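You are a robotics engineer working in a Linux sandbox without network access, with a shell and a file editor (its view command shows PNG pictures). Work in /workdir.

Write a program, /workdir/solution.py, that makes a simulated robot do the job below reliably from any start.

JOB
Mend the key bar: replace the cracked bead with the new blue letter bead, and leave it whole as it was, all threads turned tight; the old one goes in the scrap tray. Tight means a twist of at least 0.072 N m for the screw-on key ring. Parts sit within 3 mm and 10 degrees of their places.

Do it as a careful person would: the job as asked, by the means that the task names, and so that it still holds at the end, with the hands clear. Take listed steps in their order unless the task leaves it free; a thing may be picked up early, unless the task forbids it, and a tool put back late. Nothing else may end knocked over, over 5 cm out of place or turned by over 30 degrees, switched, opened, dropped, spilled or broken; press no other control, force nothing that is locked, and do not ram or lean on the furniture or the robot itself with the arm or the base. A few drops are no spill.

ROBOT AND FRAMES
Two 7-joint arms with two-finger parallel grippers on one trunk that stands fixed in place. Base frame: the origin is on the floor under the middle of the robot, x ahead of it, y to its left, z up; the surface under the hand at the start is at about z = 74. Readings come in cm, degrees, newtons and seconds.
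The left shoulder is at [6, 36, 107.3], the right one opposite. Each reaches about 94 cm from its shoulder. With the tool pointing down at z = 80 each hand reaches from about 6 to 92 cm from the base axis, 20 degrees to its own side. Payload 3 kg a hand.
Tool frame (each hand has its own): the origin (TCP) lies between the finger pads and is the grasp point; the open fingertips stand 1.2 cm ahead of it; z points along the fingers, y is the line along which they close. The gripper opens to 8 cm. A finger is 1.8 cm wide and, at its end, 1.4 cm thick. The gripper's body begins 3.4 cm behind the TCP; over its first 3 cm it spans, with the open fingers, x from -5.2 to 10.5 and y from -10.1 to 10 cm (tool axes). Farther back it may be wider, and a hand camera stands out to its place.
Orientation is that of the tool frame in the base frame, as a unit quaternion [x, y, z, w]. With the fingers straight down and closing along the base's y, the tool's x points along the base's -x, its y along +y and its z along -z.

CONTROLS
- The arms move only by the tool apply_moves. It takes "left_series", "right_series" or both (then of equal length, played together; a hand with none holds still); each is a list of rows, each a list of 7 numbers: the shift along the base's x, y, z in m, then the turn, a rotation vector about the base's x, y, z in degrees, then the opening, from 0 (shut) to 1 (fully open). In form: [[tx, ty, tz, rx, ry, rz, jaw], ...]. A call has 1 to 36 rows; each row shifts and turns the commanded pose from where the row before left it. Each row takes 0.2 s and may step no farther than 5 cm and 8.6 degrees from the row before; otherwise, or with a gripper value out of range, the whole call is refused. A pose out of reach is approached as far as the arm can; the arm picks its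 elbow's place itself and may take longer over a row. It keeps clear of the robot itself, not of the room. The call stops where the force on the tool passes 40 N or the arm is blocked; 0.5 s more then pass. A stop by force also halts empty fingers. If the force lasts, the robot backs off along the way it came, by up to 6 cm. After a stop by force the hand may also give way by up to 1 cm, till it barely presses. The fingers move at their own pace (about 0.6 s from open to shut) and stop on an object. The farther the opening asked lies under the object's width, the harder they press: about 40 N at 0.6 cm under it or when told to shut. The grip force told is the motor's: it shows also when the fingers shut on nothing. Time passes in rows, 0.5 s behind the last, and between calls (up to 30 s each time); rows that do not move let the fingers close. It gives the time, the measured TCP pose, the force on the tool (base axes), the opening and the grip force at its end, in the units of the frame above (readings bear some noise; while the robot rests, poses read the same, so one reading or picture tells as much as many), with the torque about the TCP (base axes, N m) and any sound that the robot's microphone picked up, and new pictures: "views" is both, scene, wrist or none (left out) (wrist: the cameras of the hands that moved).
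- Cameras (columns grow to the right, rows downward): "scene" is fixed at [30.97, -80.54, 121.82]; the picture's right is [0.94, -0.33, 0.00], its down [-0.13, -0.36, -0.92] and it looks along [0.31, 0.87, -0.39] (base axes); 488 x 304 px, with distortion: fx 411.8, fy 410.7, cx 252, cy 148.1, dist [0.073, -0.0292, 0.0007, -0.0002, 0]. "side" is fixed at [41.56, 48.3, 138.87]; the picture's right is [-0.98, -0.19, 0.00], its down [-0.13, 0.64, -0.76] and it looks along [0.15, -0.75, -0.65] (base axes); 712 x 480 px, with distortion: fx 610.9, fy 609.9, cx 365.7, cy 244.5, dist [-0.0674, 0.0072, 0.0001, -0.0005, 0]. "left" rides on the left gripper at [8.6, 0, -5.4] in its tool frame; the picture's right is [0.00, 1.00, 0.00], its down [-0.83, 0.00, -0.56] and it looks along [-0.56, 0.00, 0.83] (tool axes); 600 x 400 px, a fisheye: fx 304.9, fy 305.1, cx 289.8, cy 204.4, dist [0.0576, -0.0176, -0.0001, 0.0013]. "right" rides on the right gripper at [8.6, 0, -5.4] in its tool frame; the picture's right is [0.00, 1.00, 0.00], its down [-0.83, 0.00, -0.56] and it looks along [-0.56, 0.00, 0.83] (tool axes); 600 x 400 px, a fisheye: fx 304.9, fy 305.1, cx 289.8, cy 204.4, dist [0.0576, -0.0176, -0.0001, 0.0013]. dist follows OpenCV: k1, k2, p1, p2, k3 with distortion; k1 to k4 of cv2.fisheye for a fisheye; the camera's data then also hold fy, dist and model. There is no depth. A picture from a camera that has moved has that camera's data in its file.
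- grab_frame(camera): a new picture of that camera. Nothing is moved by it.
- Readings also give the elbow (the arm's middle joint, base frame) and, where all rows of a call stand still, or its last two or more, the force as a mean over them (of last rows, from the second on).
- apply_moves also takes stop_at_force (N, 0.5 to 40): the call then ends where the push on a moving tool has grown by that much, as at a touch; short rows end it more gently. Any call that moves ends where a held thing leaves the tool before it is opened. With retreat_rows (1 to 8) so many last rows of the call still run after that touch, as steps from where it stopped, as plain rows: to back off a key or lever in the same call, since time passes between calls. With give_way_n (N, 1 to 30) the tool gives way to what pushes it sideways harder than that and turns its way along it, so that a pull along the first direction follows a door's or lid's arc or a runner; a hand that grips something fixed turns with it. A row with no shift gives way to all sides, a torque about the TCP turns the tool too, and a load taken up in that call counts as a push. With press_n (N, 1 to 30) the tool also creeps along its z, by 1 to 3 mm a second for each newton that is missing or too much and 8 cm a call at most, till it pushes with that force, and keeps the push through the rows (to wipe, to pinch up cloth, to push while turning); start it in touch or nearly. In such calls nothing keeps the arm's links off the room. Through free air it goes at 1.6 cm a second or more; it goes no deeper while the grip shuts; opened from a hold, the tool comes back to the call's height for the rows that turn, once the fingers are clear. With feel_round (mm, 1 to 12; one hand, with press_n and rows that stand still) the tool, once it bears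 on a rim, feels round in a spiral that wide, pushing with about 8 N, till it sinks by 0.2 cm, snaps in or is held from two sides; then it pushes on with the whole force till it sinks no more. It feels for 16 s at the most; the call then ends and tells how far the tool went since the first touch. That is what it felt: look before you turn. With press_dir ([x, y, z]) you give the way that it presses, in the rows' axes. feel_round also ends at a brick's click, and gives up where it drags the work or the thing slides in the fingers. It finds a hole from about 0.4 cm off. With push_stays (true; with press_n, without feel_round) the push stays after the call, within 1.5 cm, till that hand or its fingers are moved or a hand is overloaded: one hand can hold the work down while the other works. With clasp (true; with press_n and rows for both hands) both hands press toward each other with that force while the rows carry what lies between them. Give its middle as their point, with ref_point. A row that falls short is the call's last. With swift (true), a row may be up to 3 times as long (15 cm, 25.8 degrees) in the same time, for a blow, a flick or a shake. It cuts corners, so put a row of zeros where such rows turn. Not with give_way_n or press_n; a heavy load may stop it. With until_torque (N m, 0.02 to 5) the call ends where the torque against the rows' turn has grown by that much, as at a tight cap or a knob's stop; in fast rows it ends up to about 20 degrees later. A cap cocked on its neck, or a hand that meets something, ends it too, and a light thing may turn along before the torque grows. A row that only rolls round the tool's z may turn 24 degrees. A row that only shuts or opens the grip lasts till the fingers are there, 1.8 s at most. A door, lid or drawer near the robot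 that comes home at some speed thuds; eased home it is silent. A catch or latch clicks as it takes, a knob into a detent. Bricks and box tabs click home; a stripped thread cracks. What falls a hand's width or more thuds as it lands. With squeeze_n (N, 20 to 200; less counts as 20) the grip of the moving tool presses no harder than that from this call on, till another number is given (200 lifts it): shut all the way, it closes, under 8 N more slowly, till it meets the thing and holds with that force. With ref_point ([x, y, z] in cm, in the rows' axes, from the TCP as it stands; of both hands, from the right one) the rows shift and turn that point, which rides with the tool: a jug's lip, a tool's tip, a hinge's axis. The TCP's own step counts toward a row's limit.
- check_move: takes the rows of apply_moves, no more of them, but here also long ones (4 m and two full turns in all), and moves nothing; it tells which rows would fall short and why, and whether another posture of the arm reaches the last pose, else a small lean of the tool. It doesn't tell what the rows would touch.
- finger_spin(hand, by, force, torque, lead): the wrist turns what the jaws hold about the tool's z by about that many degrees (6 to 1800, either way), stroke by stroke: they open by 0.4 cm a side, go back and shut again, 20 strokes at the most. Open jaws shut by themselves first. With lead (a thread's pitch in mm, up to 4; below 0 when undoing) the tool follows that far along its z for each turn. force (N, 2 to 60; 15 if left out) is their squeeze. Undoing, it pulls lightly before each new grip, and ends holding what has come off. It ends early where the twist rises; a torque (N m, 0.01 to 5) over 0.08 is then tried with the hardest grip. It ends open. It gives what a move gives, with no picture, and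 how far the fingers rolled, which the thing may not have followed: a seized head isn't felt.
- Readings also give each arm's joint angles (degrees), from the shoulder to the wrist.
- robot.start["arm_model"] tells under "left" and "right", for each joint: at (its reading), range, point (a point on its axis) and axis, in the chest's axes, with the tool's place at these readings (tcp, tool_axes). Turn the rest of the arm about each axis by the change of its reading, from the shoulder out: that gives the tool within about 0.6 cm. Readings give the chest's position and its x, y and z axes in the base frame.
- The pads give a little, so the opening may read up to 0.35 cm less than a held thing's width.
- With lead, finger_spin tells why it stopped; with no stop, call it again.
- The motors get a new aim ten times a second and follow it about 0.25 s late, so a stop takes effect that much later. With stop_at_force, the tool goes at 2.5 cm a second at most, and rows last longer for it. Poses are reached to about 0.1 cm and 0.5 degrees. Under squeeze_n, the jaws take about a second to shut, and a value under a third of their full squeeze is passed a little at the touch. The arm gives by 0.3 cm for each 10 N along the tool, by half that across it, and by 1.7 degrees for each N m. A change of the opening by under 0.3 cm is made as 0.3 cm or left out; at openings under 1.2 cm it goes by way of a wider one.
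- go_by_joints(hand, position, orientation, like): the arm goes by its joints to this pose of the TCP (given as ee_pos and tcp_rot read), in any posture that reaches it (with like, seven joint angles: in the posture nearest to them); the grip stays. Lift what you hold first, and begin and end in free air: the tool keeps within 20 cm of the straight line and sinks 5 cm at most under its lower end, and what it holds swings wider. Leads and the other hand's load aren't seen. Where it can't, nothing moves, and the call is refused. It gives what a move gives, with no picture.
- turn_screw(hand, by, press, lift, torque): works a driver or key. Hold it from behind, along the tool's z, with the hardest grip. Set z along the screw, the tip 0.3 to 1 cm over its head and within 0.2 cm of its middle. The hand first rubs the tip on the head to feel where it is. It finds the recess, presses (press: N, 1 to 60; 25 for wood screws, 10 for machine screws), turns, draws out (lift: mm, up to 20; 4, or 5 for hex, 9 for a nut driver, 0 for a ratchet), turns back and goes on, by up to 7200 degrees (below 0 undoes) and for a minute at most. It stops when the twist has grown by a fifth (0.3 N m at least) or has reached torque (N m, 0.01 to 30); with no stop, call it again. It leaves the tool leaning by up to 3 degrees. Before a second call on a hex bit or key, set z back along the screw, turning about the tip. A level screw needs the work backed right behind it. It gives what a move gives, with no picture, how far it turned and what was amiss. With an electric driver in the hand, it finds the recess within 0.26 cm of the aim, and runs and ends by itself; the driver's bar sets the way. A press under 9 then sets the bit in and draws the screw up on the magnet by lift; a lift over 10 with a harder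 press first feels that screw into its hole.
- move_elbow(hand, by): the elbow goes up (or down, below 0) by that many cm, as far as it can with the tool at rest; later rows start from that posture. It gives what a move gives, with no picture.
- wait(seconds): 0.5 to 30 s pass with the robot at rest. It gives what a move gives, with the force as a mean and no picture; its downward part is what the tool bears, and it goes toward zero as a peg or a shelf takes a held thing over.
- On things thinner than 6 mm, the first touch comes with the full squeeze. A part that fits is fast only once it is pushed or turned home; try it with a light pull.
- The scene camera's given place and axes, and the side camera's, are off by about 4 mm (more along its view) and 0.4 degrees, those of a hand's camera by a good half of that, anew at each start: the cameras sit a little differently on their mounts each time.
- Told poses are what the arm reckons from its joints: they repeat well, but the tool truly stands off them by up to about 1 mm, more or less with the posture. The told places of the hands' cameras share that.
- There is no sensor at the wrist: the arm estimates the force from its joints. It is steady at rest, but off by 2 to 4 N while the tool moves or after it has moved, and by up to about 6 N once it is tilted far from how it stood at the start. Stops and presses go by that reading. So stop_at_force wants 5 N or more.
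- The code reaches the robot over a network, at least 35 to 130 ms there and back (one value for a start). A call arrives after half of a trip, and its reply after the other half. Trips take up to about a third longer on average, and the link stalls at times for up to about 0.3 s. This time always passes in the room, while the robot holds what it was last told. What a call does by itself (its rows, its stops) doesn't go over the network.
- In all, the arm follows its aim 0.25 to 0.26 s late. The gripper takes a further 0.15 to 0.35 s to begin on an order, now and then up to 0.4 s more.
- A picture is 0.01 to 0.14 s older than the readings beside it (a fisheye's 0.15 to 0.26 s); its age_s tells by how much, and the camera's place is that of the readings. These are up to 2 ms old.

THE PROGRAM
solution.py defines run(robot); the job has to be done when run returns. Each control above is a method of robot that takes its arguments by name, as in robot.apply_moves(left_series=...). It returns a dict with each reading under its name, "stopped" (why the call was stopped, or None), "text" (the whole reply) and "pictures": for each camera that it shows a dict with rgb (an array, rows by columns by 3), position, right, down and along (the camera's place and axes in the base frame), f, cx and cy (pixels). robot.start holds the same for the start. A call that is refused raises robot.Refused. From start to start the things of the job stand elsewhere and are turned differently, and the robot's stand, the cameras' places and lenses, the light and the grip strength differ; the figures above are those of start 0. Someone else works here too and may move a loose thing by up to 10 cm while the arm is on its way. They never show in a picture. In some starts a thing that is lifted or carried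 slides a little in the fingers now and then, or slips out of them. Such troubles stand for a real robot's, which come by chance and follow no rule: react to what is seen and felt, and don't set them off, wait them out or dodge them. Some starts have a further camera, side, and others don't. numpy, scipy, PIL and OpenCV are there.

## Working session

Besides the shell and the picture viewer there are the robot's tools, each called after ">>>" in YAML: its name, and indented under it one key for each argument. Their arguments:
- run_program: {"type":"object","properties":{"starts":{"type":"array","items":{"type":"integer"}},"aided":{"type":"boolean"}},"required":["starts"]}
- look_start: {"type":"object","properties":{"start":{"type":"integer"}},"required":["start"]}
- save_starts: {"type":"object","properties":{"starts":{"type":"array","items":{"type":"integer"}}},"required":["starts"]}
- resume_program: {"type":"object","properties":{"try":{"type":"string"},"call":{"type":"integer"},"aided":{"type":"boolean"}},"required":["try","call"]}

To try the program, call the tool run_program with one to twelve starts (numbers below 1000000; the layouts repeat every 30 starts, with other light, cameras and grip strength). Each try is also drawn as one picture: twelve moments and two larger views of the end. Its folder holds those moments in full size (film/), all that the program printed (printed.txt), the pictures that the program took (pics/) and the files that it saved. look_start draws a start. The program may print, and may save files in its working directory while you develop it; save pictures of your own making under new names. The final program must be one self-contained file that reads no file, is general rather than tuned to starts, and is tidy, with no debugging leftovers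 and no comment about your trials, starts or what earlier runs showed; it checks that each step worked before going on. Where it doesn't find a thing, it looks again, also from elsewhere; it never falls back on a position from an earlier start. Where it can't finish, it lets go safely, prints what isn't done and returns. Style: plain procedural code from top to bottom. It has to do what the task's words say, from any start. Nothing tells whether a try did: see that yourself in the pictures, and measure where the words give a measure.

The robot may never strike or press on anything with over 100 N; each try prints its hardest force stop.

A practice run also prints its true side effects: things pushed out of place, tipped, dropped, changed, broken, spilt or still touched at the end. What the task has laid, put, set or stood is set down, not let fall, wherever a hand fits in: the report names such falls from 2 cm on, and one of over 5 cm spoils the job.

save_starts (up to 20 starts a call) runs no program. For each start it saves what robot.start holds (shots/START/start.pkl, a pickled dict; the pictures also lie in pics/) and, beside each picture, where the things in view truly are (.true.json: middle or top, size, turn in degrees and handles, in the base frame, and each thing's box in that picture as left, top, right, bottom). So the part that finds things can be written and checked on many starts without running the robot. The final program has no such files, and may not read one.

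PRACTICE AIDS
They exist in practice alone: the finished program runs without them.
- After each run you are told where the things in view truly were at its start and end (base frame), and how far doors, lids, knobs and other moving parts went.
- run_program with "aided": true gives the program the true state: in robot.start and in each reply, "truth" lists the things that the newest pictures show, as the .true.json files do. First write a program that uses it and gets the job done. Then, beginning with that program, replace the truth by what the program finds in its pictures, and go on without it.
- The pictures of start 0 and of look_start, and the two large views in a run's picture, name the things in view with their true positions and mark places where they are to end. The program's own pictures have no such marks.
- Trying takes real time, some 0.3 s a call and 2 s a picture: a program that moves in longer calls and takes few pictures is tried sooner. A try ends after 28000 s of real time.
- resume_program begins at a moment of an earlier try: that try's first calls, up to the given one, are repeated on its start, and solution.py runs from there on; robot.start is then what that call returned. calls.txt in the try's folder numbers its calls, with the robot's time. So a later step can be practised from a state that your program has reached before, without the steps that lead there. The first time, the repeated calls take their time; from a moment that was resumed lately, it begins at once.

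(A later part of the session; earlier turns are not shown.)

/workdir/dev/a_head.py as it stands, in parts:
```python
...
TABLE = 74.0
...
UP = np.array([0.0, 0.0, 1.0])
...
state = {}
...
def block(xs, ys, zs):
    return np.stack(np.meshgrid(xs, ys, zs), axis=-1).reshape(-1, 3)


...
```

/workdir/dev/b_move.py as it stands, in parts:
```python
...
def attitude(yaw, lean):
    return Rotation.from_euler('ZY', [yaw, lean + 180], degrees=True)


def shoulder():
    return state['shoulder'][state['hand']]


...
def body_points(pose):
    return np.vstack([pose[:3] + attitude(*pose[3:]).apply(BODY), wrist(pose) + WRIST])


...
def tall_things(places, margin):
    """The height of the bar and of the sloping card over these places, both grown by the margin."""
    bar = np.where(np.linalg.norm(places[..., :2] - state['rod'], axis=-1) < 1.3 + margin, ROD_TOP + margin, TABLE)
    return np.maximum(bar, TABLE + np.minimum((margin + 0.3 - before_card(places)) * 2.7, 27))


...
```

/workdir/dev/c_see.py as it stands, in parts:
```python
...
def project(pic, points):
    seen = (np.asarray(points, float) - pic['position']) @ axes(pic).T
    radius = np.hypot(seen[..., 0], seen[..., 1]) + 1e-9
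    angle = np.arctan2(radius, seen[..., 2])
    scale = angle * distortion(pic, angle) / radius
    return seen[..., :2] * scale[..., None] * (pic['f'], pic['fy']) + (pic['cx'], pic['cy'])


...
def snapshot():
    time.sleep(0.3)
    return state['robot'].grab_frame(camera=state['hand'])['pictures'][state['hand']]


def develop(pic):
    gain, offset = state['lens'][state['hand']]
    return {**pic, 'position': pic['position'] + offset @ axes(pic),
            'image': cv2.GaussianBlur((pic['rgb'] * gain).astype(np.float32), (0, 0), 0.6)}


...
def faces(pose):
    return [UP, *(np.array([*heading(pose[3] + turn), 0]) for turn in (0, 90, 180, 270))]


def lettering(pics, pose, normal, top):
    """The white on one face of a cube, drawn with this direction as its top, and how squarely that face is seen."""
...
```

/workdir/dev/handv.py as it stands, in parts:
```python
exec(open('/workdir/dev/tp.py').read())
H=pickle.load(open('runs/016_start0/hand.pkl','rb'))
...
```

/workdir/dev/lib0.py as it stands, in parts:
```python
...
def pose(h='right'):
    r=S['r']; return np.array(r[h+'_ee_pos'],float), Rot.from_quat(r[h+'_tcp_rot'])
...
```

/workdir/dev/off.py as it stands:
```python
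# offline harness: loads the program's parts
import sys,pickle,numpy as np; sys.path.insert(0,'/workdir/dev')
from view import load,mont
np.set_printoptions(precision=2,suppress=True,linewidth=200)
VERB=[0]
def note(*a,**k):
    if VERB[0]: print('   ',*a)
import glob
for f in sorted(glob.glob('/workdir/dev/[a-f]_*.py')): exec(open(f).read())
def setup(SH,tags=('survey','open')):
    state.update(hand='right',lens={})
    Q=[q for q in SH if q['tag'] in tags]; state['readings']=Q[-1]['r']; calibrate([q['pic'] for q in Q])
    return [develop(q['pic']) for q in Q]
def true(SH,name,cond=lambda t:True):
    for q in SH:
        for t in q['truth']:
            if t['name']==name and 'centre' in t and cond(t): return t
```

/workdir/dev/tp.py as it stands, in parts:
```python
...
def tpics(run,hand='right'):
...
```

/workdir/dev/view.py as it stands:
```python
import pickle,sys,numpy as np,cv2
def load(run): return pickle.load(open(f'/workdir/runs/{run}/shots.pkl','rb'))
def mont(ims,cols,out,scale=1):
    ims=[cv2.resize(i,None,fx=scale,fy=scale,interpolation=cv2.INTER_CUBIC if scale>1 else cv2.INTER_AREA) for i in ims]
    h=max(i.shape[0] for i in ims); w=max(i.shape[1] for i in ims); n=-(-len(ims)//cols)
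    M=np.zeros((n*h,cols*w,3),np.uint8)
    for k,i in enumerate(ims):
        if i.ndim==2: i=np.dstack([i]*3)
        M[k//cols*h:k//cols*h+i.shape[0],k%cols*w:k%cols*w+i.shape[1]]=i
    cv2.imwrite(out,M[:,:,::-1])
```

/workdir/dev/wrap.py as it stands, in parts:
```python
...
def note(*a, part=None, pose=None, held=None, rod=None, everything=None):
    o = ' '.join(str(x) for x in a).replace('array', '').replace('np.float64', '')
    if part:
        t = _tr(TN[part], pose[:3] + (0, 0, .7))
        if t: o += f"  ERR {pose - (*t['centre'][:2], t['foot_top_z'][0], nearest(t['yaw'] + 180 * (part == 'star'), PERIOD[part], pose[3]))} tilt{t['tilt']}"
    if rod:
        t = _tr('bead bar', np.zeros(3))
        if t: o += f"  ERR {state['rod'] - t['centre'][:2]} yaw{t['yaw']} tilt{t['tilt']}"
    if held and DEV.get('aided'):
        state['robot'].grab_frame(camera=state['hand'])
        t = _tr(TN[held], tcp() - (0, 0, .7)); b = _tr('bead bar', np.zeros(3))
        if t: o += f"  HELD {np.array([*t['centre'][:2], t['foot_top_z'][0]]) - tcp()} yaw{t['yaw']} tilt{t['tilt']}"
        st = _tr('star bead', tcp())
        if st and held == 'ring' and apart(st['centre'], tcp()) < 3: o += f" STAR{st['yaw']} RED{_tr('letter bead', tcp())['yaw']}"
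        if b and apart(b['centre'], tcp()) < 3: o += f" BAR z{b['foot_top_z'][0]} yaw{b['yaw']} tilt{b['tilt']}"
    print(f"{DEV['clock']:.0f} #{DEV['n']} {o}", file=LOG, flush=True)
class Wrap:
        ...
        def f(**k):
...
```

```bash
cd /workdir; N=30 python3 dig.py 037
```

```text
037_start33  off2160 END b-87 f-87 l-87 l-87 l-87 579s | Stopped: the new bead could not be picked up. Not done: thread the new bead; put the red bead back; put the star bead back; screw the key ring on tigh
     [266s#204] nochoice 128 12 inf
     [283s#216] nochoice 0 60 999
     [298s#224] nochoice 126 60 inf
     [314s#232] nochoice 0 60 999
     [329s#240] nochoice 126 60 inf
     [346s#248] nochoice 0 60 999
     [362s#256] nochoice 126 60 inf
     [379s#264] nochoice 0 60 999
     [395s#272] nochoice 126 60 inf
     [411s#280] nochoice 0 60 999
     [426s#288] nochoice 126 60 inf
     [444s#296] nochoice 0 60 999
     [460s#304] nochoice 126 60 inf
     [477s#312] nochoice 0 60 999
     [493s#320] nochoice 126 60 inf
     [509s#328] nochoice 0 60 999
     [524s#336] nochoice 126 60 inf
     [540s#344] nochoice 0 60 999
     [556s#352] nochoice 126 60 inf
     [572s#360] nochoice 0 60 999
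037_start34  off2160 spin12@115 spin13@105 pr85/1.38 ps83/2.28 pr99/1.38 END b-90 f-91 l-91 l-91 l-91 l-91 l-91 s-92 s-91 777s | The key bar is mended.
     [243s#191] choice 34 4.6 [ 75.99 16.98 75.98 210. 36. ] 2.3 0.0
     [286s#217] nochoice 8 2.5 10.8
037_start36  off2160 END f-87 l-87 l-87 l-87 257s | Stopped: the scrap tray is out of reach. Not done: take the cracked bead off; lay it in the scrap tray; thread the new bead; put the red bead back; pu
     [240s#187] nochoice 171 60 inf
037_start41  off2160 spin12@111 spin13@102 pr86/1.36 END b-90 f-89 l-89 l-89 l-89 l91 l90 s-90 s-92 809s | The key bar is mended.
     [259s#204] nochoice 48 12 inf
     [278s#217] choice 38 5.1 [ 86.9 -0.58 75.73 -217.87 47. ] 3.0 [-0.5 0. 0.97] 0.0
     [420s#326] choice 4 5.9 [ 61.7 -12.04 75.69 -56.92 -20. ] 3.0 [0. 0. 1.05] 44 2.0
037_start42  off2160 spin12@110 spin13@102 pr84/1.38 ps74/2.24 pr98/1.38 END b-90 f-90 l-90 l-90 l-90 l-3 l-92 s-93 s-89 695s | The key bar is mended.
037_start44  off2160 END b-88 f-86 l-86 l-86 l-86 l2 1192s | Stopped: the red bead could not be picked up. Not done: put the red bead back; put the star bead back; screw the key ring on tight; turn the beads in 
     [277s#207] nochoice 132 12 inf
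     [297s#220] choice 288 4.5 [ 83.56 3.36 75.66 -194.21 17. ] 3.0 [-0.5 0. 0.85] 0.0
     [318s#232] gripped new 1.84 37.0 0.02 HELD [-0.19 0.09 -1.68] yaw-135.0 tilt0
     [518s#392] choice 4 4.0 [ 61.48 -1.5 75.69 151.07 -20. ] 3.0 [0. 0. 1.05] 44 0.0
     [588s#442] SHORT arm can: row 7 (row 7: joint 6 at its end (1 is at the shoulder); short by 0.5 cm and 0.0 degrees) [60.66, -1.21, 77.67] [ 6
     [591s#444] SHORT arm can: row 2 (row 2: joint 6 at its end (1 is at the shoulder); short by 0.5 cm and 0.0 degrees) [60.74, -1.19, 77.19] [ 6
     [634s#478] setting red 0.37 [-0.4, -0.6, 1.4] HELD [ 0.73 0.5 -1.82] yaw29.0 tilt154
     [675s#512] setting red 0.41 [0.1, -2.2, 1.2] HELD [ 1.16 -0.02 -1.96] yaw85.0 tilt116
     [692s#528] nochoice 4 7 7.0
     [713s#542] setting red 0.55 [0.3, 0.0, 5.7] HELD [-0.02 0.06 -2. ] yaw-90.0 tilt91
     [750s#573] setting red 0.32 [-0.8, -1.6, 2.2] HELD [ 1.14 -0.08 -1.87] yaw80.0 tilt26
     [789s#603] setting red 0.42 [-0.6, -1.6, 1.4] HELD [ 1.13 0.52 -1.87] yaw-71.0 tilt64
     [806s#620] choice 2 4.9 [ 61.11 -0.74 75.69 197.07 -20. ] 3.0 [0. 0. 1.05] 44 0.5
     [825s#633] setting red 0.44 [-0.3, -1.5, 0.5] HELD [ 1.04 0.37 -1.99] yaw-73.0 tilt154
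     [865s#667] setting red 0.38 [0.8, 0.4, 2.3] HELD [-1.04 0.77 -1.96] yaw-123.0 tilt116
     [901s#698] setting red 0.37 [0.1, -1.2, 1.0] HELD [ 1.06 -0.31 -2.02] yaw-106.0 tilt153
     [911s#707] nochoice 6 2.5 4.0
     [916s#714] choice 12 4.4 [ 61.14 -0.89 75.75 158.36 40. ] 3.0 [-0.4 0. 1.03] -24 1.0
     [942s#731] setting red 0.37 [0.2, -0.6, 1.5] HELD [-1.24 0.55 -1.95] yaw-111.0 tilt116
     [958s#746] nochoice 4 7 7.0
     [979s#760] setting red 0.58 [-0.8, -1.6, 6.1] HELD [ 0.04 0.07 -2.03] yaw90.0 tilt90
     [987s#768] fit red [61.04 -1.31 73.3 6.18] 3.5 ERR [ 0.14 -0.01 -0.7 1.18] tilt90
     [993s#775] nochoice 4 7 inf
     [1016s#789] setting red 0.56 [-1.3, -1.0, 5.0] HELD [ 0.02 0.06 -2.01] yaw-91.0 tilt90
     [1026s#797] fit red [ 61.04 -1.07 73.38 179.64] 4.0 ERR [ 0.14 -0.07 -0.62 -0.36] tilt90
     [1031s#805] choice 4 4.9 [ 60.58 -1.06 75.69 0.84 -20. ] 3.0 [0. 0. 1.05] 44 0.0
     [1055s#820] setting red 0.42 [-1.5, -1.9, 1.8] HELD [ 1.06 -0.53 -1.87] yaw61.0 tilt26
     [1072s#837] choice 12 4.4 [ 60.97 -1.42 75.69 60.82 -20. ] 3.0 [0. 0. 1.05] 44 0.0
     [1095s#854] setting red 0.43 [0.6, -1.5, 1.0] HELD [ 1.08 -0.62 -1.88] yaw151.0 tilt64
     [1111s#870] nochoice 4 7 inf
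037_start46  off2160 spin12@125 spin13@109 pr86/1.39 END b-90 f-90 l-90 l-90 l-90 l-180t180 l-91 s-91 s-89 715s | The key bar is mended.
     [258s#214] nochoice 0 7 999
     [304s#248] choice 4 4.7 [ 57.32 -0.94 75.69 190.44 -20. ] 3.0 [0. 0. 1.05] 44 1.9
     [355s#293] SLID aim new 0 0  [ 0.02 -0.05 -1.44] yaw-178.0 tilt180 B
037_start47  off2160 spin12@126 spin13@112 pr86/1.36 END b-90 f-90 l-89 l-89 l-89 l90 l-90 s-95 s-84 691s | The key bar is mended.
037_start51  off2160 spin12@126 spin13@108 pr86/1.38 END b-90 f-86 l-86 l-86 l-86 l-180 l-90 s-93 s-85 689s | The key bar is mended.
037_start57  off2160 spin12@108 spin13@95 pr87/1.38 END b-90 f-89 l-89 l-89 l-89 l1 l-89 s-92 s-94 681s | The key bar is mended.
```

```bash
cd /workdir; grep -n "letters\|lens" runs/037_start44/log.txt | head -12 | cut -c1-150; echo; grep -n "letters\|lens" runs/037_start41/log.txt | cut -c1-150; echo; for s in 34 42 46 47 51 57; do grep -h "letters red" runs/037_start$s/log.txt | cut -c1-150; done; sed -n '/#38[0-9] /,/#42[0-9] /p' runs/037_start44/log.txt | cut -c1-170; cat dev/tp.py
```

```text
1:9 #9 lens [182.14 176.   208.37] [-0.15 -0.2  -0.3 ]
47:277 #207 letters new [ 0.04 -0.95 -0.49 -0.76 -0.38  0.  ]
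49:289 #213 lens [165.08 160.   189.5 ] [ 0.12 -0.17 -0.11]
51:297 #219 letters new [ 0.01 -0.48 -0.85 -0.64 -0.87 -0.01]
57:351 #248 letters new [ 0.   -0.7  -0.5  -0.63 -0.66  0.  ]
60:358 #255 letters new [ 0.31 -0.8  -0.69 -0.74 -0.76  0.28]
71:401 #292 letters red [-0.21 -0.82 -0.79 -0.68 -0.77 -0.02]
74:406 #299 letters red [ 0.11 -0.62 -0.49 -0.55 -0.6   0.15]
81:442 #326 letters red [-0.25  0.19 -0.17  0.21 -0.28 -0.19]
84:448 #333 letters red [-0.58  0.06 -0.4   0.11 -0.35 -0.4 ]
91:475 #354 letters red [ 0.   -0.49 -0.43 -0.63 -0.65  0.  ]
94:481 #361 letters red [ 0.12 -0.71 -0.62 -0.69 -0.6   0.21]

1:9 #9 lens [174.95 176.   215.87] [-0.1  -0.12  0.2 ]
46:259 #204 letters new [ 0.08 -0.93 -0.55 -0.68 -0.35  0.07]
48:271 #210 lens [181.05 179.   215.03] [-0.12  0.12 -0.15]
50:278 #216 letters new [ 0.07 -0.7  -0.84 -0.82 -0.9   0.03]
57:331 #246 letters new [ 0.03 -0.58 -0.63 -0.43 -0.83  0.03]
60:338 #253 letters new [ 0.3  -0.71 -0.79 -0.72 -0.82  0.34]
71:382 #288 letters red [-0.16 -0.54 -0.6  -0.6  -0.62  0.  ]
74:387 #295 letters red [ 0.13 -0.51 -0.56 -0.59 -0.59  0.18]
81:414 #318 letters red [ 0.    0.24 -0.08  0.23 -0.13  0.  ]
84:420 #325 letters red [-0.5   0.23 -0.39  0.2  -0.46 -0.42]
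92:452 #349 letters red [ 0.   -0.61 -0.59 -0.47 -0.57  0.  ]
95:458 #356 letters red [ 0.24 -0.62 -0.65 -0.6  -0.65  0.24]

369 #285 letters red [-0.01 -0.62 -0.56 -0.66 -0.63 -0.04]
374 #292 letters red [ 0.37 -0.79 -0.71 -0.79 -0.71  0.26]
304 #244 letters red [-0.01 -0.88 -0.74 -0.82 -0.83 -0.16]
309 #251 letters red [ 0.33 -0.65 -0.7  -0.7  -0.75  0.25]
374 #311 letters red [-0.03 -0.83 -0.73 -0.75 -0.76 -0.06]
379 #318 letters red [ 0.16 -0.82 -0.78 -0.83 -0.78  0.09]
338 #275 letters red [-0.12 -0.83 -0.81 -0.75 -0.79 -0.03]
344 #282 letters red [ 0.36 -0.59 -0.53 -0.52 -0.56  0.26]
338 #278 letters red [-0.14 -0.87 -0.89 -0.94 -0.96 -0.12]
343 #285 letters red [ 0.17 -0.82 -0.73 -0.89 -0.78  0.11]
338 #280 letters red [-0.24 -0.62 -0.65 -0.76 -0.74 -0.13]
343 #287 letters red [ 0.26 -0.47 -0.46 -0.58 -0.51  0.2 ]
512 #384 fit red [ 61.18  -1.45  73.6  149.43] 2.5  ERR [ 0.08 -0.15 -0.4  -2.57] tilt90
512 #384 letters red [ 0.    0.14 -0.03  0.25 -0.07  0.  ]
512 #385 choice 6 0.0 [ 61.18  -1.45  75.45 149.43   0.  ] 3.0 [0.   0.   0.75] 0.0
518 #391 fit red [ 61.16  -1.33  73.85 151.07] 1.8  ERR [ 0.06 -0.03 -0.15 -0.93] tilt90
518 #391 letters red [-0.51  0.12 -0.38  0.3  -0.46 -0.35]
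518 #392 choice 4 4.0 [ 61.48  -1.5   75.69 151.07 -20.  ] 3.0 [0.   0.   1.05] 44 0.0
532 #404 gripped red 1.31 37.1 -0.02  HELD [-0.37  0.24 -1.67] yaw160.0 tilt90
532 #405 choice 63 0.0 [ 60.64  -1.19  75.65 151.07  44.  ] 2.81 0.0
540 #408 STOP stopped in row 12 (right hand): the force on the tool changed by as mu  [60.62, -1.14, 75.78] [-0.6, -3.0, 1.0]
542 #409 STOP stopped in row 4 (right hand): the force on the tool changed by as muc  [60.61, -1.14, 75.78] [-0.7, -2.7, 1.2]
542 #410 setting red 0.13 [-0.7, -2.7, 1.2]  HELD [ 0.59 -0.26 -1.78] yaw-29.0 tilt26
544 #413 released red  HELD [ 0.27 -0.06 -1.77] yaw-29.0 tilt0
552 #419 fit red [ 60.92  -1.3   73.86 149.15] 1.1  ERR [ 0.02 -0.1  -0.14 -1.85] tilt0
552 #419 letters red [ 0.   -0.53 -0.42 -0.71 -0.63  0.  ]
552 #420 choice 6 0.0 [ 60.92  -1.3   75.45 149.15   0.  ] 3.0 [0.   0.   0.75] 0.0
# try-picture helpers
exec(open('/workdir/dev/off.py').read())
import json,re,os
def tpics(run,hand='right'):
    L=[l for l in open(f'/workdir/runs/{run}/log.txt') if ' lens ' in l]
    n=[float(x) for x in re.findall(r'-?\d+\.?\d*',L[0 if hand=='right' else -1].split('lens')[1])]
    state.update(hand=hand,lens={hand:(1/np.array(n[:3]),np.array(n[3:6]))})
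    P={}
    for f in sorted(glob.glob(f'/workdir/runs/{run}/pics/*_{hand}.json')):
        p=json.load(open(f)); p={k:np.array(v) if isinstance(v,list) else v for k,v in p.items()}
        p['rgb']=cv2.imread(f[:-4]+'png')[:,:,::-1]
        P[int(os.path.basename(f).split('_')[0])]=p
    return P
def crop(p,pt,r=40,s=4,kind=None,pose=None):
    d=develop(p); c=project(d,pt).astype(int)
    im=np.pad(d['image'],((r+200,)*2,(r+200,)*2,(0,0)))[c[1]+200:c[1]+200+2*r,c[0]+200:c[0]+200+2*r]
    im=cv2.resize(im,None,fx=s,fy=s,interpolation=cv2.INTER_CUBIC)
    o=np.clip(im*150,0,255).astype(np.uint8)
    if kind:
        cs,_=cv2.findContours(coloured(im,kind),cv2.RETR_LIST,cv2.CHAIN_APPROX_NONE); cv2.drawContours(o,cs,-1,(0,255,0),1)
        if pose is not None:
            h=cv2.convexHull(((project(d,shape_at(kind,np.array(pose,float)))-c+r+.5)*s-.5).astype(np.int32)); cv2.polylines(o,[h],True,(255,255,0),1)
    return o
```

```bash
cd /workdir; cat dev/off.py; ls runs/037_start44/pics | head -8; cat > dev/t10.py <<'E'
exec(open('/workdir/dev/tp.py').read())
import pickle
D=[]
for d in sorted(glob.glob('/workdir/runs/0[23][37]_start*/log.txt')):
    run=d.split('/')[-2]; L=open(d).read().split('\n')
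    if not any('fit red' in l for l in L): continue
    P=tpics(run); ks=sorted(P); calls=[l for l in open(d.replace('log.txt','calls.txt')) if 'grab_frame' in l]
    cn=[int(re.findall(r'\d+',l)[0]) for l in calls if 'right' in l]
    if len(cn)!=len(ks): ks=ks[len(ks)-len(cn):]
    for i,l in enumerate(L):
        m=re.match(r'\d+ #(\d+) fit red \[(.*?)\] ([\d.]+).*tilt(\d+)',l)
        if not m: continue
        n=int(m[1]); pose=np.array([float(x) for x in m[2].split()])
        j=max(k for k,c in enumerate(cn) if c<=n)
        pics=[develop(P[ks[k]]) for k in (j-1,j)]
        for p in pics: del p['rgb']
        ims=[]
        for p in pics:
            c=project(p,pose[:3]+(0,0,.7)).astype(int); x0,y0=max(c[0]-45,0),max(c[1]-45,0)
            p['image']=p['image'][y0:y0+90,x0:x0+90].copy(); p['cx']-=x0; p['cy']-=y0
        D.append(dict(run=run,n=n,pose=pose,tilt=int(m[4]),pics=pics))
    print(run,len(D),len(cn),len(ks))
pickle.dump(D,open('/workdir/dev/reds.pkl','wb'))
E
head -12 runs/037_start44/calls.txt | cut -c1-100; python3 dev/t10.py
```

```text
# offline harness: loads the program's parts
import sys,pickle,numpy as np; sys.path.insert(0,'/workdir/dev')
from view import load,mont
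np.set_printoptions(precision=2,suppress=True,linewidth=200)
VERB=[0]
def note(*a,**k):
    if VERB[0]: print('   ',*a)
import glob
for f in sorted(glob.glob('/workdir/dev/[a-f]_*.py')): exec(open(f).read())
def setup(SH,tags=('survey','open')):
    state.update(hand='right',lens={})
    Q=[q for q in SH if q['tag'] in tags]; state['readings']=Q[-1]['r']; calibrate([q['pic'] for q in Q])
    return [develop(q['pic']) for q in Q]
def true(SH,name,cond=lambda t:True):
    for q in SH:
        for t in q['truth']:
            if t['name']==name and 'centre' in t and cond(t): return t
000_left.json
000_left.png
000_right.json
000_right.png
000_scene.json
000_scene.png
000_side.json
000_side.png
1 2.0 s apply_moves
2 3.2 s apply_moves
3 3.7 s grab_frame
4 5.1 s apply_moves
5 5.5 s grab_frame
6 7.5 s apply_moves
7 8.0 s grab_frame
8 9.4 s apply_moves
9 9.8 s grab_frame
10 12.3 s apply_moves
11 16.3 s apply_moves
12 17.1 s apply_movesTraceback (most recent call last):
  File "/workdir/dev/t10.py", line 14, in <module>
    j=max(k for k,c in enumerate(cn) if c<=n)
ValueError: max() iterable argument is empty
```

```bash
cd /workdir; python3 - <<'E'
s=open('dev/t10.py').read()
s=s.replace("""    cn=[int(re.findall(r'\\d+',l)[0]) for l in calls if 'right' in l]
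    if len(cn)!=len(ks): ks=ks[len(ks)-len(cn):]
""","""    cn=[0]+[int(re.findall(r'\\d+',l)[0]) for l in calls]
    cn=[cn[k] for k in ks]
""").replace("glob.glob('/workdir/runs/0[23][37]_start*/log.txt')","glob.glob('/workdir/runs/023_start*/log.txt')+glob.glob('/workdir/runs/037_start*/log.txt')")
open('dev/t10.py','w').write(s)
E
python3 dev/t10.py | tail -3
cat > dev/t11.py <<'E'
exec(open('/workdir/dev/tp.py').read())
D=pickle.load(open('/workdir/dev/reds.pkl','rb'))
rows={}
for d in D:
    if d['tilt']>5: continue
    pose=d['pose'].copy()
    if pose[2]<78: pose[2]=TABLE
    rows.setdefault(d['run'],[])
    if len(rows[d['run']])>=10: continue
    L=sorted((lettering(d['pics'],pose,n,UP) for n in faces(pose)[1:]),key=lambda f:-f[1])[:2]
    for im,sq in L:
        o=cv2.resize(np.clip(im*255,0,255).astype(np.uint8),None,fx=3,fy=3,interpolation=cv2.INTER_CUBIC); cv2.putText(o,f'{sq:.2f}',(0,10),0,.35,255); rows[d['run']].append(o)
R=[np.hstack(r+[np.zeros_like(r[0])]*(10-len(r))) for r in rows.values()]
cv2.imwrite('/workdir/v/reds.png',np.vstack(R[:9]))
E
python3 dev/t11.py
```

```text
Traceback (most recent call last):
  File "/workdir/dev/t10.py", line 9, in <module>
    cn=[cn[k] for k in ks]
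        ~~^^^
IndexError: list index out of range
Traceback (most recent call last):
  File "/workdir/dev/t11.py", line 2, in <module>
    D=pickle.load(open('/workdir/dev/reds.pkl','rb'))
                  ~~~~^^^^^^^^^^^^^^^^^^^^^^^^^^^^^^
FileNotFoundError: [Errno 2] No such file or directory: '/workdir/dev/reds.pkl'
```

View /workdir/v/reds.png

```text
The path /workdir/v/reds.png does not exist. Please provide a valid path.
```

```bash
cd /workdir; ls runs/037_start44/pics | grep json | sed -n '3,9p;$p' | tr '\n' ' '; grep -c grab_frame runs/037_start44/calls.txt; ls runs/037_start44/pics | grep -c json; tail -1 runs/037_start44/calls.txt
```

```text
000_scene.json 000_side.json 003_right.json 006_right.json 008_right.json 010_right.json 017_right.json 991_scene.json 203
207
929 1192.2 s grab_frame
```

```bash
cd /workdir; python3 - <<'E'
s=open('dev/t10.py').read()
s=s.replace("""    cn=[cn[k] for k in ks]
""","""    allk=sorted({int(os.path.basename(f).split('_')[0]) for f in glob.glob(f'/workdir/runs/{run}/pics/*.json')})
    cn=[cn[allk.index(k)] for k in ks]
""")
open('dev/t10.py','w').write(s)
E
python3 dev/t10.py | tail -1; python3 dev/t11.py
```

```text
037_start57 87 114 114
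```

View /workdir/v/reds.png

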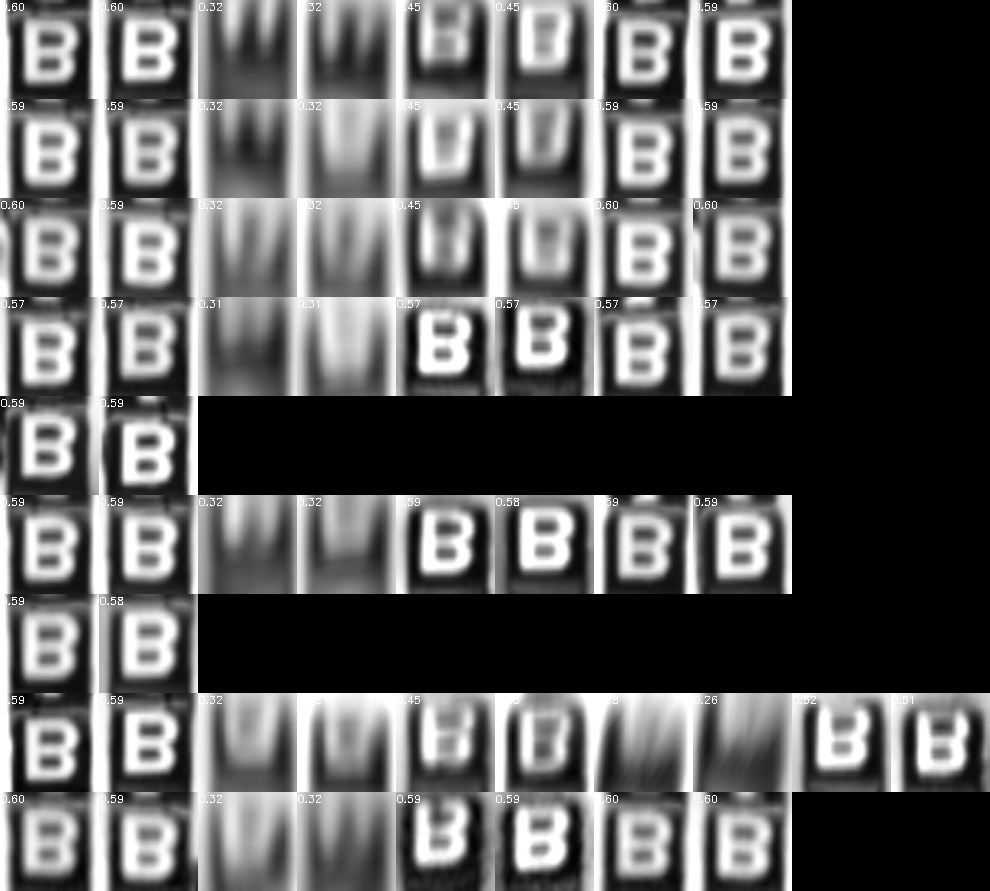

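```bash
cd /workdir; cat > dev/t12.py <<'E'
exec(open('/workdir/dev/tp.py').read())
D=pickle.load(open('/workdir/dev/reds.pkl','rb'))
def glyph(image):
    white=np.clip((image-np.percentile(image,15))/(np.percentile(image[8:-8,8:-8],90)-np.percentile(image,15)),0,1).astype(np.float32)
    n,lab=cv2.connectedComponents((white>.45).astype(np.uint8))
    k=1+np.argmax(np.bincount(lab[9:-9,9:-9].ravel(),minlength=n+1)[1:])
    blob=cv2.fillConvexPoly(np.zeros(white.shape,np.uint8),cv2.convexHull(np.argwhere(lab==k)[:,::-1].astype(np.int32)),1)
    white*=cv2.dilate(blob,np.ones((3,3),np.uint8))
    m=cv2.moments(white); cx,cy=m['m10']/m['m00'],m['m01']/m['m00']
    sy=np.sqrt(m['mu02']/m['m00']); sh=m['mu11']/m['mu02']; sx=np.sqrt(m['mu20']/m['m00']-sh**2*sy**2)
    u,v=np.meshgrid(*[np.linspace(-2,2,33)]*2)
    return cv2.remap(white,(cx+u*sx+sh*v*sy).astype(np.float32),(cy+v*sy).astype(np.float32),cv2.INTER_LINEAR), m['mu12']/m['m00']/sx/sy**2
T={}
cc=lambda a,b: np.corrcoef(a.ravel(),b.ravel())[0,1]
out=[]
for d in D:
    if 5<d['tilt']<175: continue
    pose=d['pose']
    L=sorted((lettering(d['pics'],pose,n,UP) for n in faces(pose)[1:]),key=lambda f:-f[1])[:2]
    if d['run'] not in T: T[d['run']]=(glyph(L[0][0])[0],L[0][0][5:-5,5:-5]); continue
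    if L[0][1]<.38: continue
    g,t=T[d['run']]; g=(g+g[::-1])/2; ts=((t+t[::-1])/2).copy()
    mt=lambda im,t: cv2.matchTemplate(im,t.copy(),cv2.TM_CCOEFF_NORMED).max()
    big=lambda im: cv2.resize(im,None,fx=4,fy=4,interpolation=cv2.INTER_CUBIC)
    s=1 if d['tilt']<90 else -1
    r=[[s*x for x in (mt(im,t)-mt(im,t[::-1,::-1]), mt(big(im),big(ts))-mt(big(im),big(ts[:,::-1])), cc(glyph(im)[0],g)-cc(glyph(im)[0],g[:,::-1]), -glyph(im)[1])] for im,sq in L]
    out.append([L[0][1],*np.sum(r,axis=0)])
out=np.array(out)
for lo,hi in((.38,.5),(.5,1)):
    o=out[(out[:,0]>lo)&(out[:,0]<=hi)][:,1:]; print(lo,len(o),'mean',o.mean(0).round(3),'z',o.mean(0)/o.std(0),'wrong',(o<=0).sum(0))
E
python3 dev/t12.py
```

```text
0.38 12 mean [0.05 0.04 0.04 0.03] z [0.3  1.57 2.68 0.14] wrong [5 0 0 2]
0.5 17 mean [0.18 0.06 0.07 0.1 ] z [3.4  3.27 2.76 2.05] wrong [0 0 0 1]
```

```bash
cd /workdir; grep -h "choice\|things\|gripped new\|pick" runs/015_start3/log.txt | cut -c1-190 | head -14; echo; grep -h "choice\|things" runs/015_start6/log.txt | cut -c1-190 | head -14; echo; grep -h "things\|^[0-9]* #[0-9]* tray" runs/037_start33/log.txt runs/037_start36/log.txt | cut -c1-220; python3 - <<'E'
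import pickle
s=pickle.load(open('/workdir/shots/3/start.pkl','rb')); a=s['arm_model']['right']
print(a['range']); print([ [round(x,1) for x in p] for p in a['point']], a['tcp'])
E
```

```text
12 #9 things [([77.98, -6.84])] (([94.87, -6.63]), ([ 1.  , -0.07])) [([87.58, -7.85])]
145 #115 choice 8 0.0 [ 65.5   -7.01  75.62 180.     0.  ] 3.7 0.0
183 #141 choice 10 0.0 [66.62 -1.   75.36 95.06  0.  ] 3.7 0.0
214 #161 choice 10 0.0 [ 63.98 -13.01  75.45  93.46   0.  ] 3.0 0.0
252 #187 choice 1234 0.1 [ 74.98   2.66  75.85 -20.     0.  ] 2.3 0.0
284 #213 choice 70 11.4 [ 87.24  -7.75  75.71 192.18  23.  ] 3.0 [0.3  0.   1.22] 3.8
308 #225 gripped new 0.0 22.4  HELD [-3.41 -4.13 -1.68] yaw-14.0 tilt0
321 #236 choice 376 0.9 [ 83.67 -12.39  75.59  75.56 -10.  ] 3.0 [-0.3   0.    0.95] 0.0
340 #248 gripped new 1.35 28.8  HELD [ 0.13  0.4  -1.63] yaw-14.0 tilt0
343 #251 choice 78 0.2 [ 66.12   5.19  75.59  45.56 -10.  ] 3.0 0.0
364 #263 choice 8 0.2 [ 66.6    5.62  75.45 134.91   0.  ] 3.0 [0.   0.   0.75] 0.0
379 #278 gripped new 1.35 28.8  HELD [ 0.07 -0.09 -1.47] yaw-45.0 tilt0
408 #307 choice 6 0.0 [ 64.27 -13.03  75.45  94.32   0.  ] 3.0 [0.   0.   0.75] 0.0
452 #353 choice 8 0.0 [66.66 -1.09 75.36 94.85  0.  ] 3.7 [0.   0.12 0.75] 0.0

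10 #9 things [([78.56, -6.57])] (([93.41,  6.53]), ([1.  , 0.07])) [([ 90.43, -15.97])]
145 #115 choice 8 0.0 [ 65.49  -7.05  75.62 180.     0.  ] 3.7 0.0
179 #137 choice 10 0.0 [67.61  0.46 75.36 94.55  0.  ] 3.7 0.0
211 #157 choice 10 0.0 [ 66.46 -12.55  75.45  92.32   0.  ] 3.0 0.0
248 #179 choice 154 13.0 [ 83.88  -1.4   76.   220.    20.  ] 2.3 4.9
298 #211 choice 84 2.6 [ 90.17 -15.79  75.74 178.53  29.  ] 3.0 [0.   0.   1.18] 0.0
326 #226 choice 54 0.0 [ 68.43   6.48  75.74 178.53  29.  ] 3.0 0.0
337 #237 choice 4 1.3 [ 65.66   3.49  75.67 138.63 -18.  ] 3.0 [-0.15  0.    1.07] 0.0
361 #252 choice 53 0.0 [ 68.53   6.88  75.82 138.63  44.  ] 3.0 0.0
382 #264 choice 8 0.2 [68.73  6.66 75.45 45.73  0.  ] 3.0 [0.   0.   0.75] 0.0
426 #306 choice 6 0.0 [ 66.4  -12.55  75.45  90.94   0.  ] 3.0 [0.   0.   0.75] 0.0
471 #352 choice 8 0.0 [67.57  0.45 75.36 94.11  0.  ] 3.7 [0.   0.12 0.75] 0.0
514 #396 choice 4 0.4 [ 65.41  -7.11  75.62 168.82   0.  ] 3.7 [0.   0.   0.75] 0.0
536 #417 choice 4 0.4 [65.45 -7.28 75.62 17.76  0.  ] 3.7 [0.   0.   0.75] 0.0

9 #9 tray [74.97  2.63 74.4  35.  ] 0.83
9 #9 things [([78.22, -6.37])] (([94.81, -6.63]), ([ 1.  , -0.07])) [([87.24, -7.57])]
235 #179 tray [74.97  2.63 74.4  40.  ] 0.63
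252 #192 tray [74.97  2.63 74.4  40.  ] 0.83
9 #9 tray [ 84.68  -1.38  74.4  100.  ] 0.67
9 #9 things [([77.93, -6.63])] (([93.15,  6.51]), ([1.  , 0.07])) [([ 90.11, -15.88])]
240 #187 tray [ 84.93  -1.13  74.4  100.  ] 0.68
[[-164.0, 164.0], [-99.0, 99.0], [-164.0, 164.0], [6.0, 174.0], [-164.0, 164.0], [-33.0, 179.0], [-209.0, 119.0]]
[[6.0, -36.0, 0.0], [6.0, -36.0, 0.0], [2.8, -35.9, 31.4], [10.9, -36.1, 32.3], [50.0, -37.2, 28.0], [50.0, -37.2, 28.0], [58.8, -37.5, 17.3]] [58.78, -37.47, 7.28]
```

```bash
cd /workdir; cat > dev/t13.py <<'E'
exec(open('/workdir/dev/off.py').read())
state.update(hand='right',shoulder={'right':np.array([6,-36,107.3])},roll_range={'right':(-209,119)})
rod=np.array([78.5,-6.5]); bead=np.array([87.9,-7.5,74.7])
zs=np.arange(77,86.71,.35); P=np.array([[*rod,z] for z in zs]); R=np.where(zs<82.4,.9,.15)
def box(q,lo,hi): return np.linalg.norm(np.maximum(np.maximum(lo-q,q-hi),0),axis=1)
def cyl(q,r,z0,z1): return np.hypot(np.maximum(np.hypot(q[:,0],q[:,1])-r,0),np.maximum(np.maximum(z0-q[:,2],q[:,2]-z1),0))
def clear(t,A):
    best=9
    for up in (0,):
        q=A.inv().apply(P-t)
        d=np.min([box(q,np.array([-2.3,-10.1,-6]),np.array([2.3,10.1,-3.4])),box(q,np.array([-3.3,-10.1,-10.3]),np.array([3.3,10.1,-5.5])),box(q,np.array([-5.3,-1.5,-9]),np.array([-3,1.5,-4.4])),box(q,np.array([3,-1.5,-9]),np.array([11,1.5,-4.5])),cyl(q,4.8,-14,-10.3),cyl(q,5.6,-25,-14)],axis=0)-R
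    return d.min()
def reach(t,A):
    axis=A.apply(UP); neck=t-20.7*axis; i=np.cross(np.cross(axis,shoulder()-neck),axis)
    return np.linalg.norm(neck+8.8*i/np.linalg.norm(i)-shoulder())
for roll in (0,5,10,15,20):
  res=[]
  for sg in {roll,-roll}:
   for yaw in range(-60,240,5):
    for lean in range(-30,50,2):
      for sh in (-.6,0,.6):
        A=attitude(yaw,lean)*Rotation.from_euler('x',sg,degrees=True)
        t=bead-A.apply([sh,0,0.9]); low=(t+A.apply(block([-.9,.9],[-2.6,2.6],[1.2])))[:,2].min(); t[2]+=74.15-low
        if reach(t,A)<71.8: res.append((round(clear(t,A),2),yaw,lean,sg,sh,round(reach(t,A),1)))
  print(roll,sorted(res)[::-1][:5])
E
python3 dev/t13.py | sed 's/np.float64//g'; grep -h "SHORT\|short" runs/014_start3/*.txt | head -5 | cut -c1-200
```

```text
0 [((0.18), 200, 24, 0, 0, (71.8)), ((0.18), 20, -24, 0, 0, (71.8)), ((0.16), 200, 22, 0, 0.6, (71.7)), ((0.16), 20, -22, 0, -0.6, (71.7)), ((-0.01), 205, 22, 0, 0.6, (71.7))]
5 [((0.78), 195, 24, 5, 0, (71.7)), ((0.78), 15, -24, -5, 0, (71.7)), ((0.74), 195, 22, 5, 0.6, (71.6)), ((0.74), 15, -22, -5, -0.6, (71.6)), ((0.61), 200, 24, 5, 0, (71.8))]
10 [((1.28), 190, 26, 10, -0.6, (71.6)), ((1.19), 10, -26, -10, 0.6, (71.6)), ((1.12), 185, 22, 10, 0, (71.8)), ((1.1), 190, 24, 10, 0, (71.5)), ((1.1), 10, -24, -10, 0, (71.5))]
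15 [((1.74), 185, 24, 15, -0.6, (71.8)), ((1.53), 185, 22, 15, 0, (71.6)), ((1.45), 180, 24, 15, -0.6, (71.6)), ((1.4), 185, 26, 15, -0.6, (71.4)), ((1.33), 185, 20, 15, 0.6, (71.5))]
20 [((2.13), 180, 22, 20, -0.6, (71.8)), ((1.91), 180, 20, 20, 0, (71.6)), ((1.77), 180, 24, 20, -0.6, (71.4)), ((1.63), 175, 22, 20, -0.6, (71.5)), ((1.6), 180, 18, 20, 0.6, (71.5))]
6 #4 right [ 87.9  -7.6  75.7 150.   29. ] 73.7 False 3 right hand would fall short: row 1, 2, 3 (row 1: the arm is stretched; short by 3.9 cm and 14.0 degrees; no clear posture reaches the last pose 
6 #5 right [ 87.9  -7.6  75.7 150.   35. ] 73.1 False 3 right hand would fall short: row 1, 2, 3 (row 1: the arm is stretched; short by 4.0 cm and 15.0 degrees; no clear posture reaches the last pose 
6 #6 right [ 87.9  -7.6  75.7 150.   41. ] 72.6 False 3 right hand would fall short: row 1, 2, 3 (row 1: the arm is stretched; short by 4.0 cm and 16.0 degrees; no clear posture reaches the last pose 
6 #7 right [ 87.9  -7.6  75.7 150.   46. ] 72.3 False 3 right hand would fall short: row 1, 2, 3 (row 1: the arm is stretched; short by 4.1 cm and 16.0 degrees; no clear posture reaches the last pose 
6 #8 right [ 87.9  -7.6  75.7 180.   17. ] 73.9 False 4 right hand would fall short: row 1, 2, 3, 4 (row 1: the arm is stretched; short by 1.6 cm and 8.0 degrees; no clear posture reaches the last pos
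```

```bash
cd /workdir; cat >> dev/t13.py <<'E'
print()
state.update(rod=rod,card=(np.array([94.8,-6.6]),np.array([1,-.07])))
for aside in (1.5,2.5,3):
  res=[]
  for sg in {aside,-aside}:
   for yaw in range(-60,240,5):
    for lean in (-28, -20, -10, 0, 10, 17, 23, 29, 35, 41, 47):
      for sh in (-.5,0,.5):
        A=attitude(yaw,lean)
        t=bead-A.apply([sh,sg,0.9]); low=(t+A.apply(block([-.9,.9],[-2.6,2.6],[1.2])))[:,2].min(); t[2]+=74.15-low
        b=body_points(np.array([*t,yaw,lean]))-.4*UP
        if reach(t,A)<71.8: res.append((round(clear(t,A),2),yaw,lean,sg,sh,round(reach(t,A),1),int((b[:,2]<tall_things(b,.5)).sum())))
  print(aside,sorted(res)[::-1][:6])
E
sed -i 's/^for roll in (0,5,10,15,20)/for roll in ()/' dev/t13.py; python3 dev/t13.py | sed 's/np.float64//g'
```

```text
1.5 [((0.58), 195, 23, -1.5, 0.5, (71.5), 7), ((0.37), 190, 23, -1.5, 0.5, (71.4), 8), ((0.27), 200, 23, -1.5, 0.5, (71.6), 6), ((0.21), 20, -28, 1.5, 0.5, (71.5), 7), ((0.15), 15, -28, 1.5, 0.5, (71.3), 6), ((0.11), 195, 29, -1.5, -0.5, (71.2), 7)]
2.5 [((0.83), 190, 23, -2.5, 0, (71.7), 2), ((0.8), 190, 23, -2.5, 0.5, (71.3), 6), ((0.66), 0, -20, 2.5, -0.5, (71.7), 2), ((0.58), 195, 23, -2.5, 0.5, (71.4), 5), ((0.56), 185, 23, -2.5, 0.5, (71.1), 6), ((0.5), 15, -28, 2.5, 0.5, (71.3), 4)]
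3 [((1.18), 190, 23, -3, 0, (71.6), 2), ((1.07), 5, -20, 3, -0.5, (71.7), 0), ((0.82), 190, 23, -3, 0.5, (71.2), 3), ((0.76), 0, -20, 3, -0.5, (71.6), 2), ((0.69), 185, 23, -3, 0, (71.5), 1), ((0.66), 185, 23, -3, 0.5, (71.0), 4)]
```

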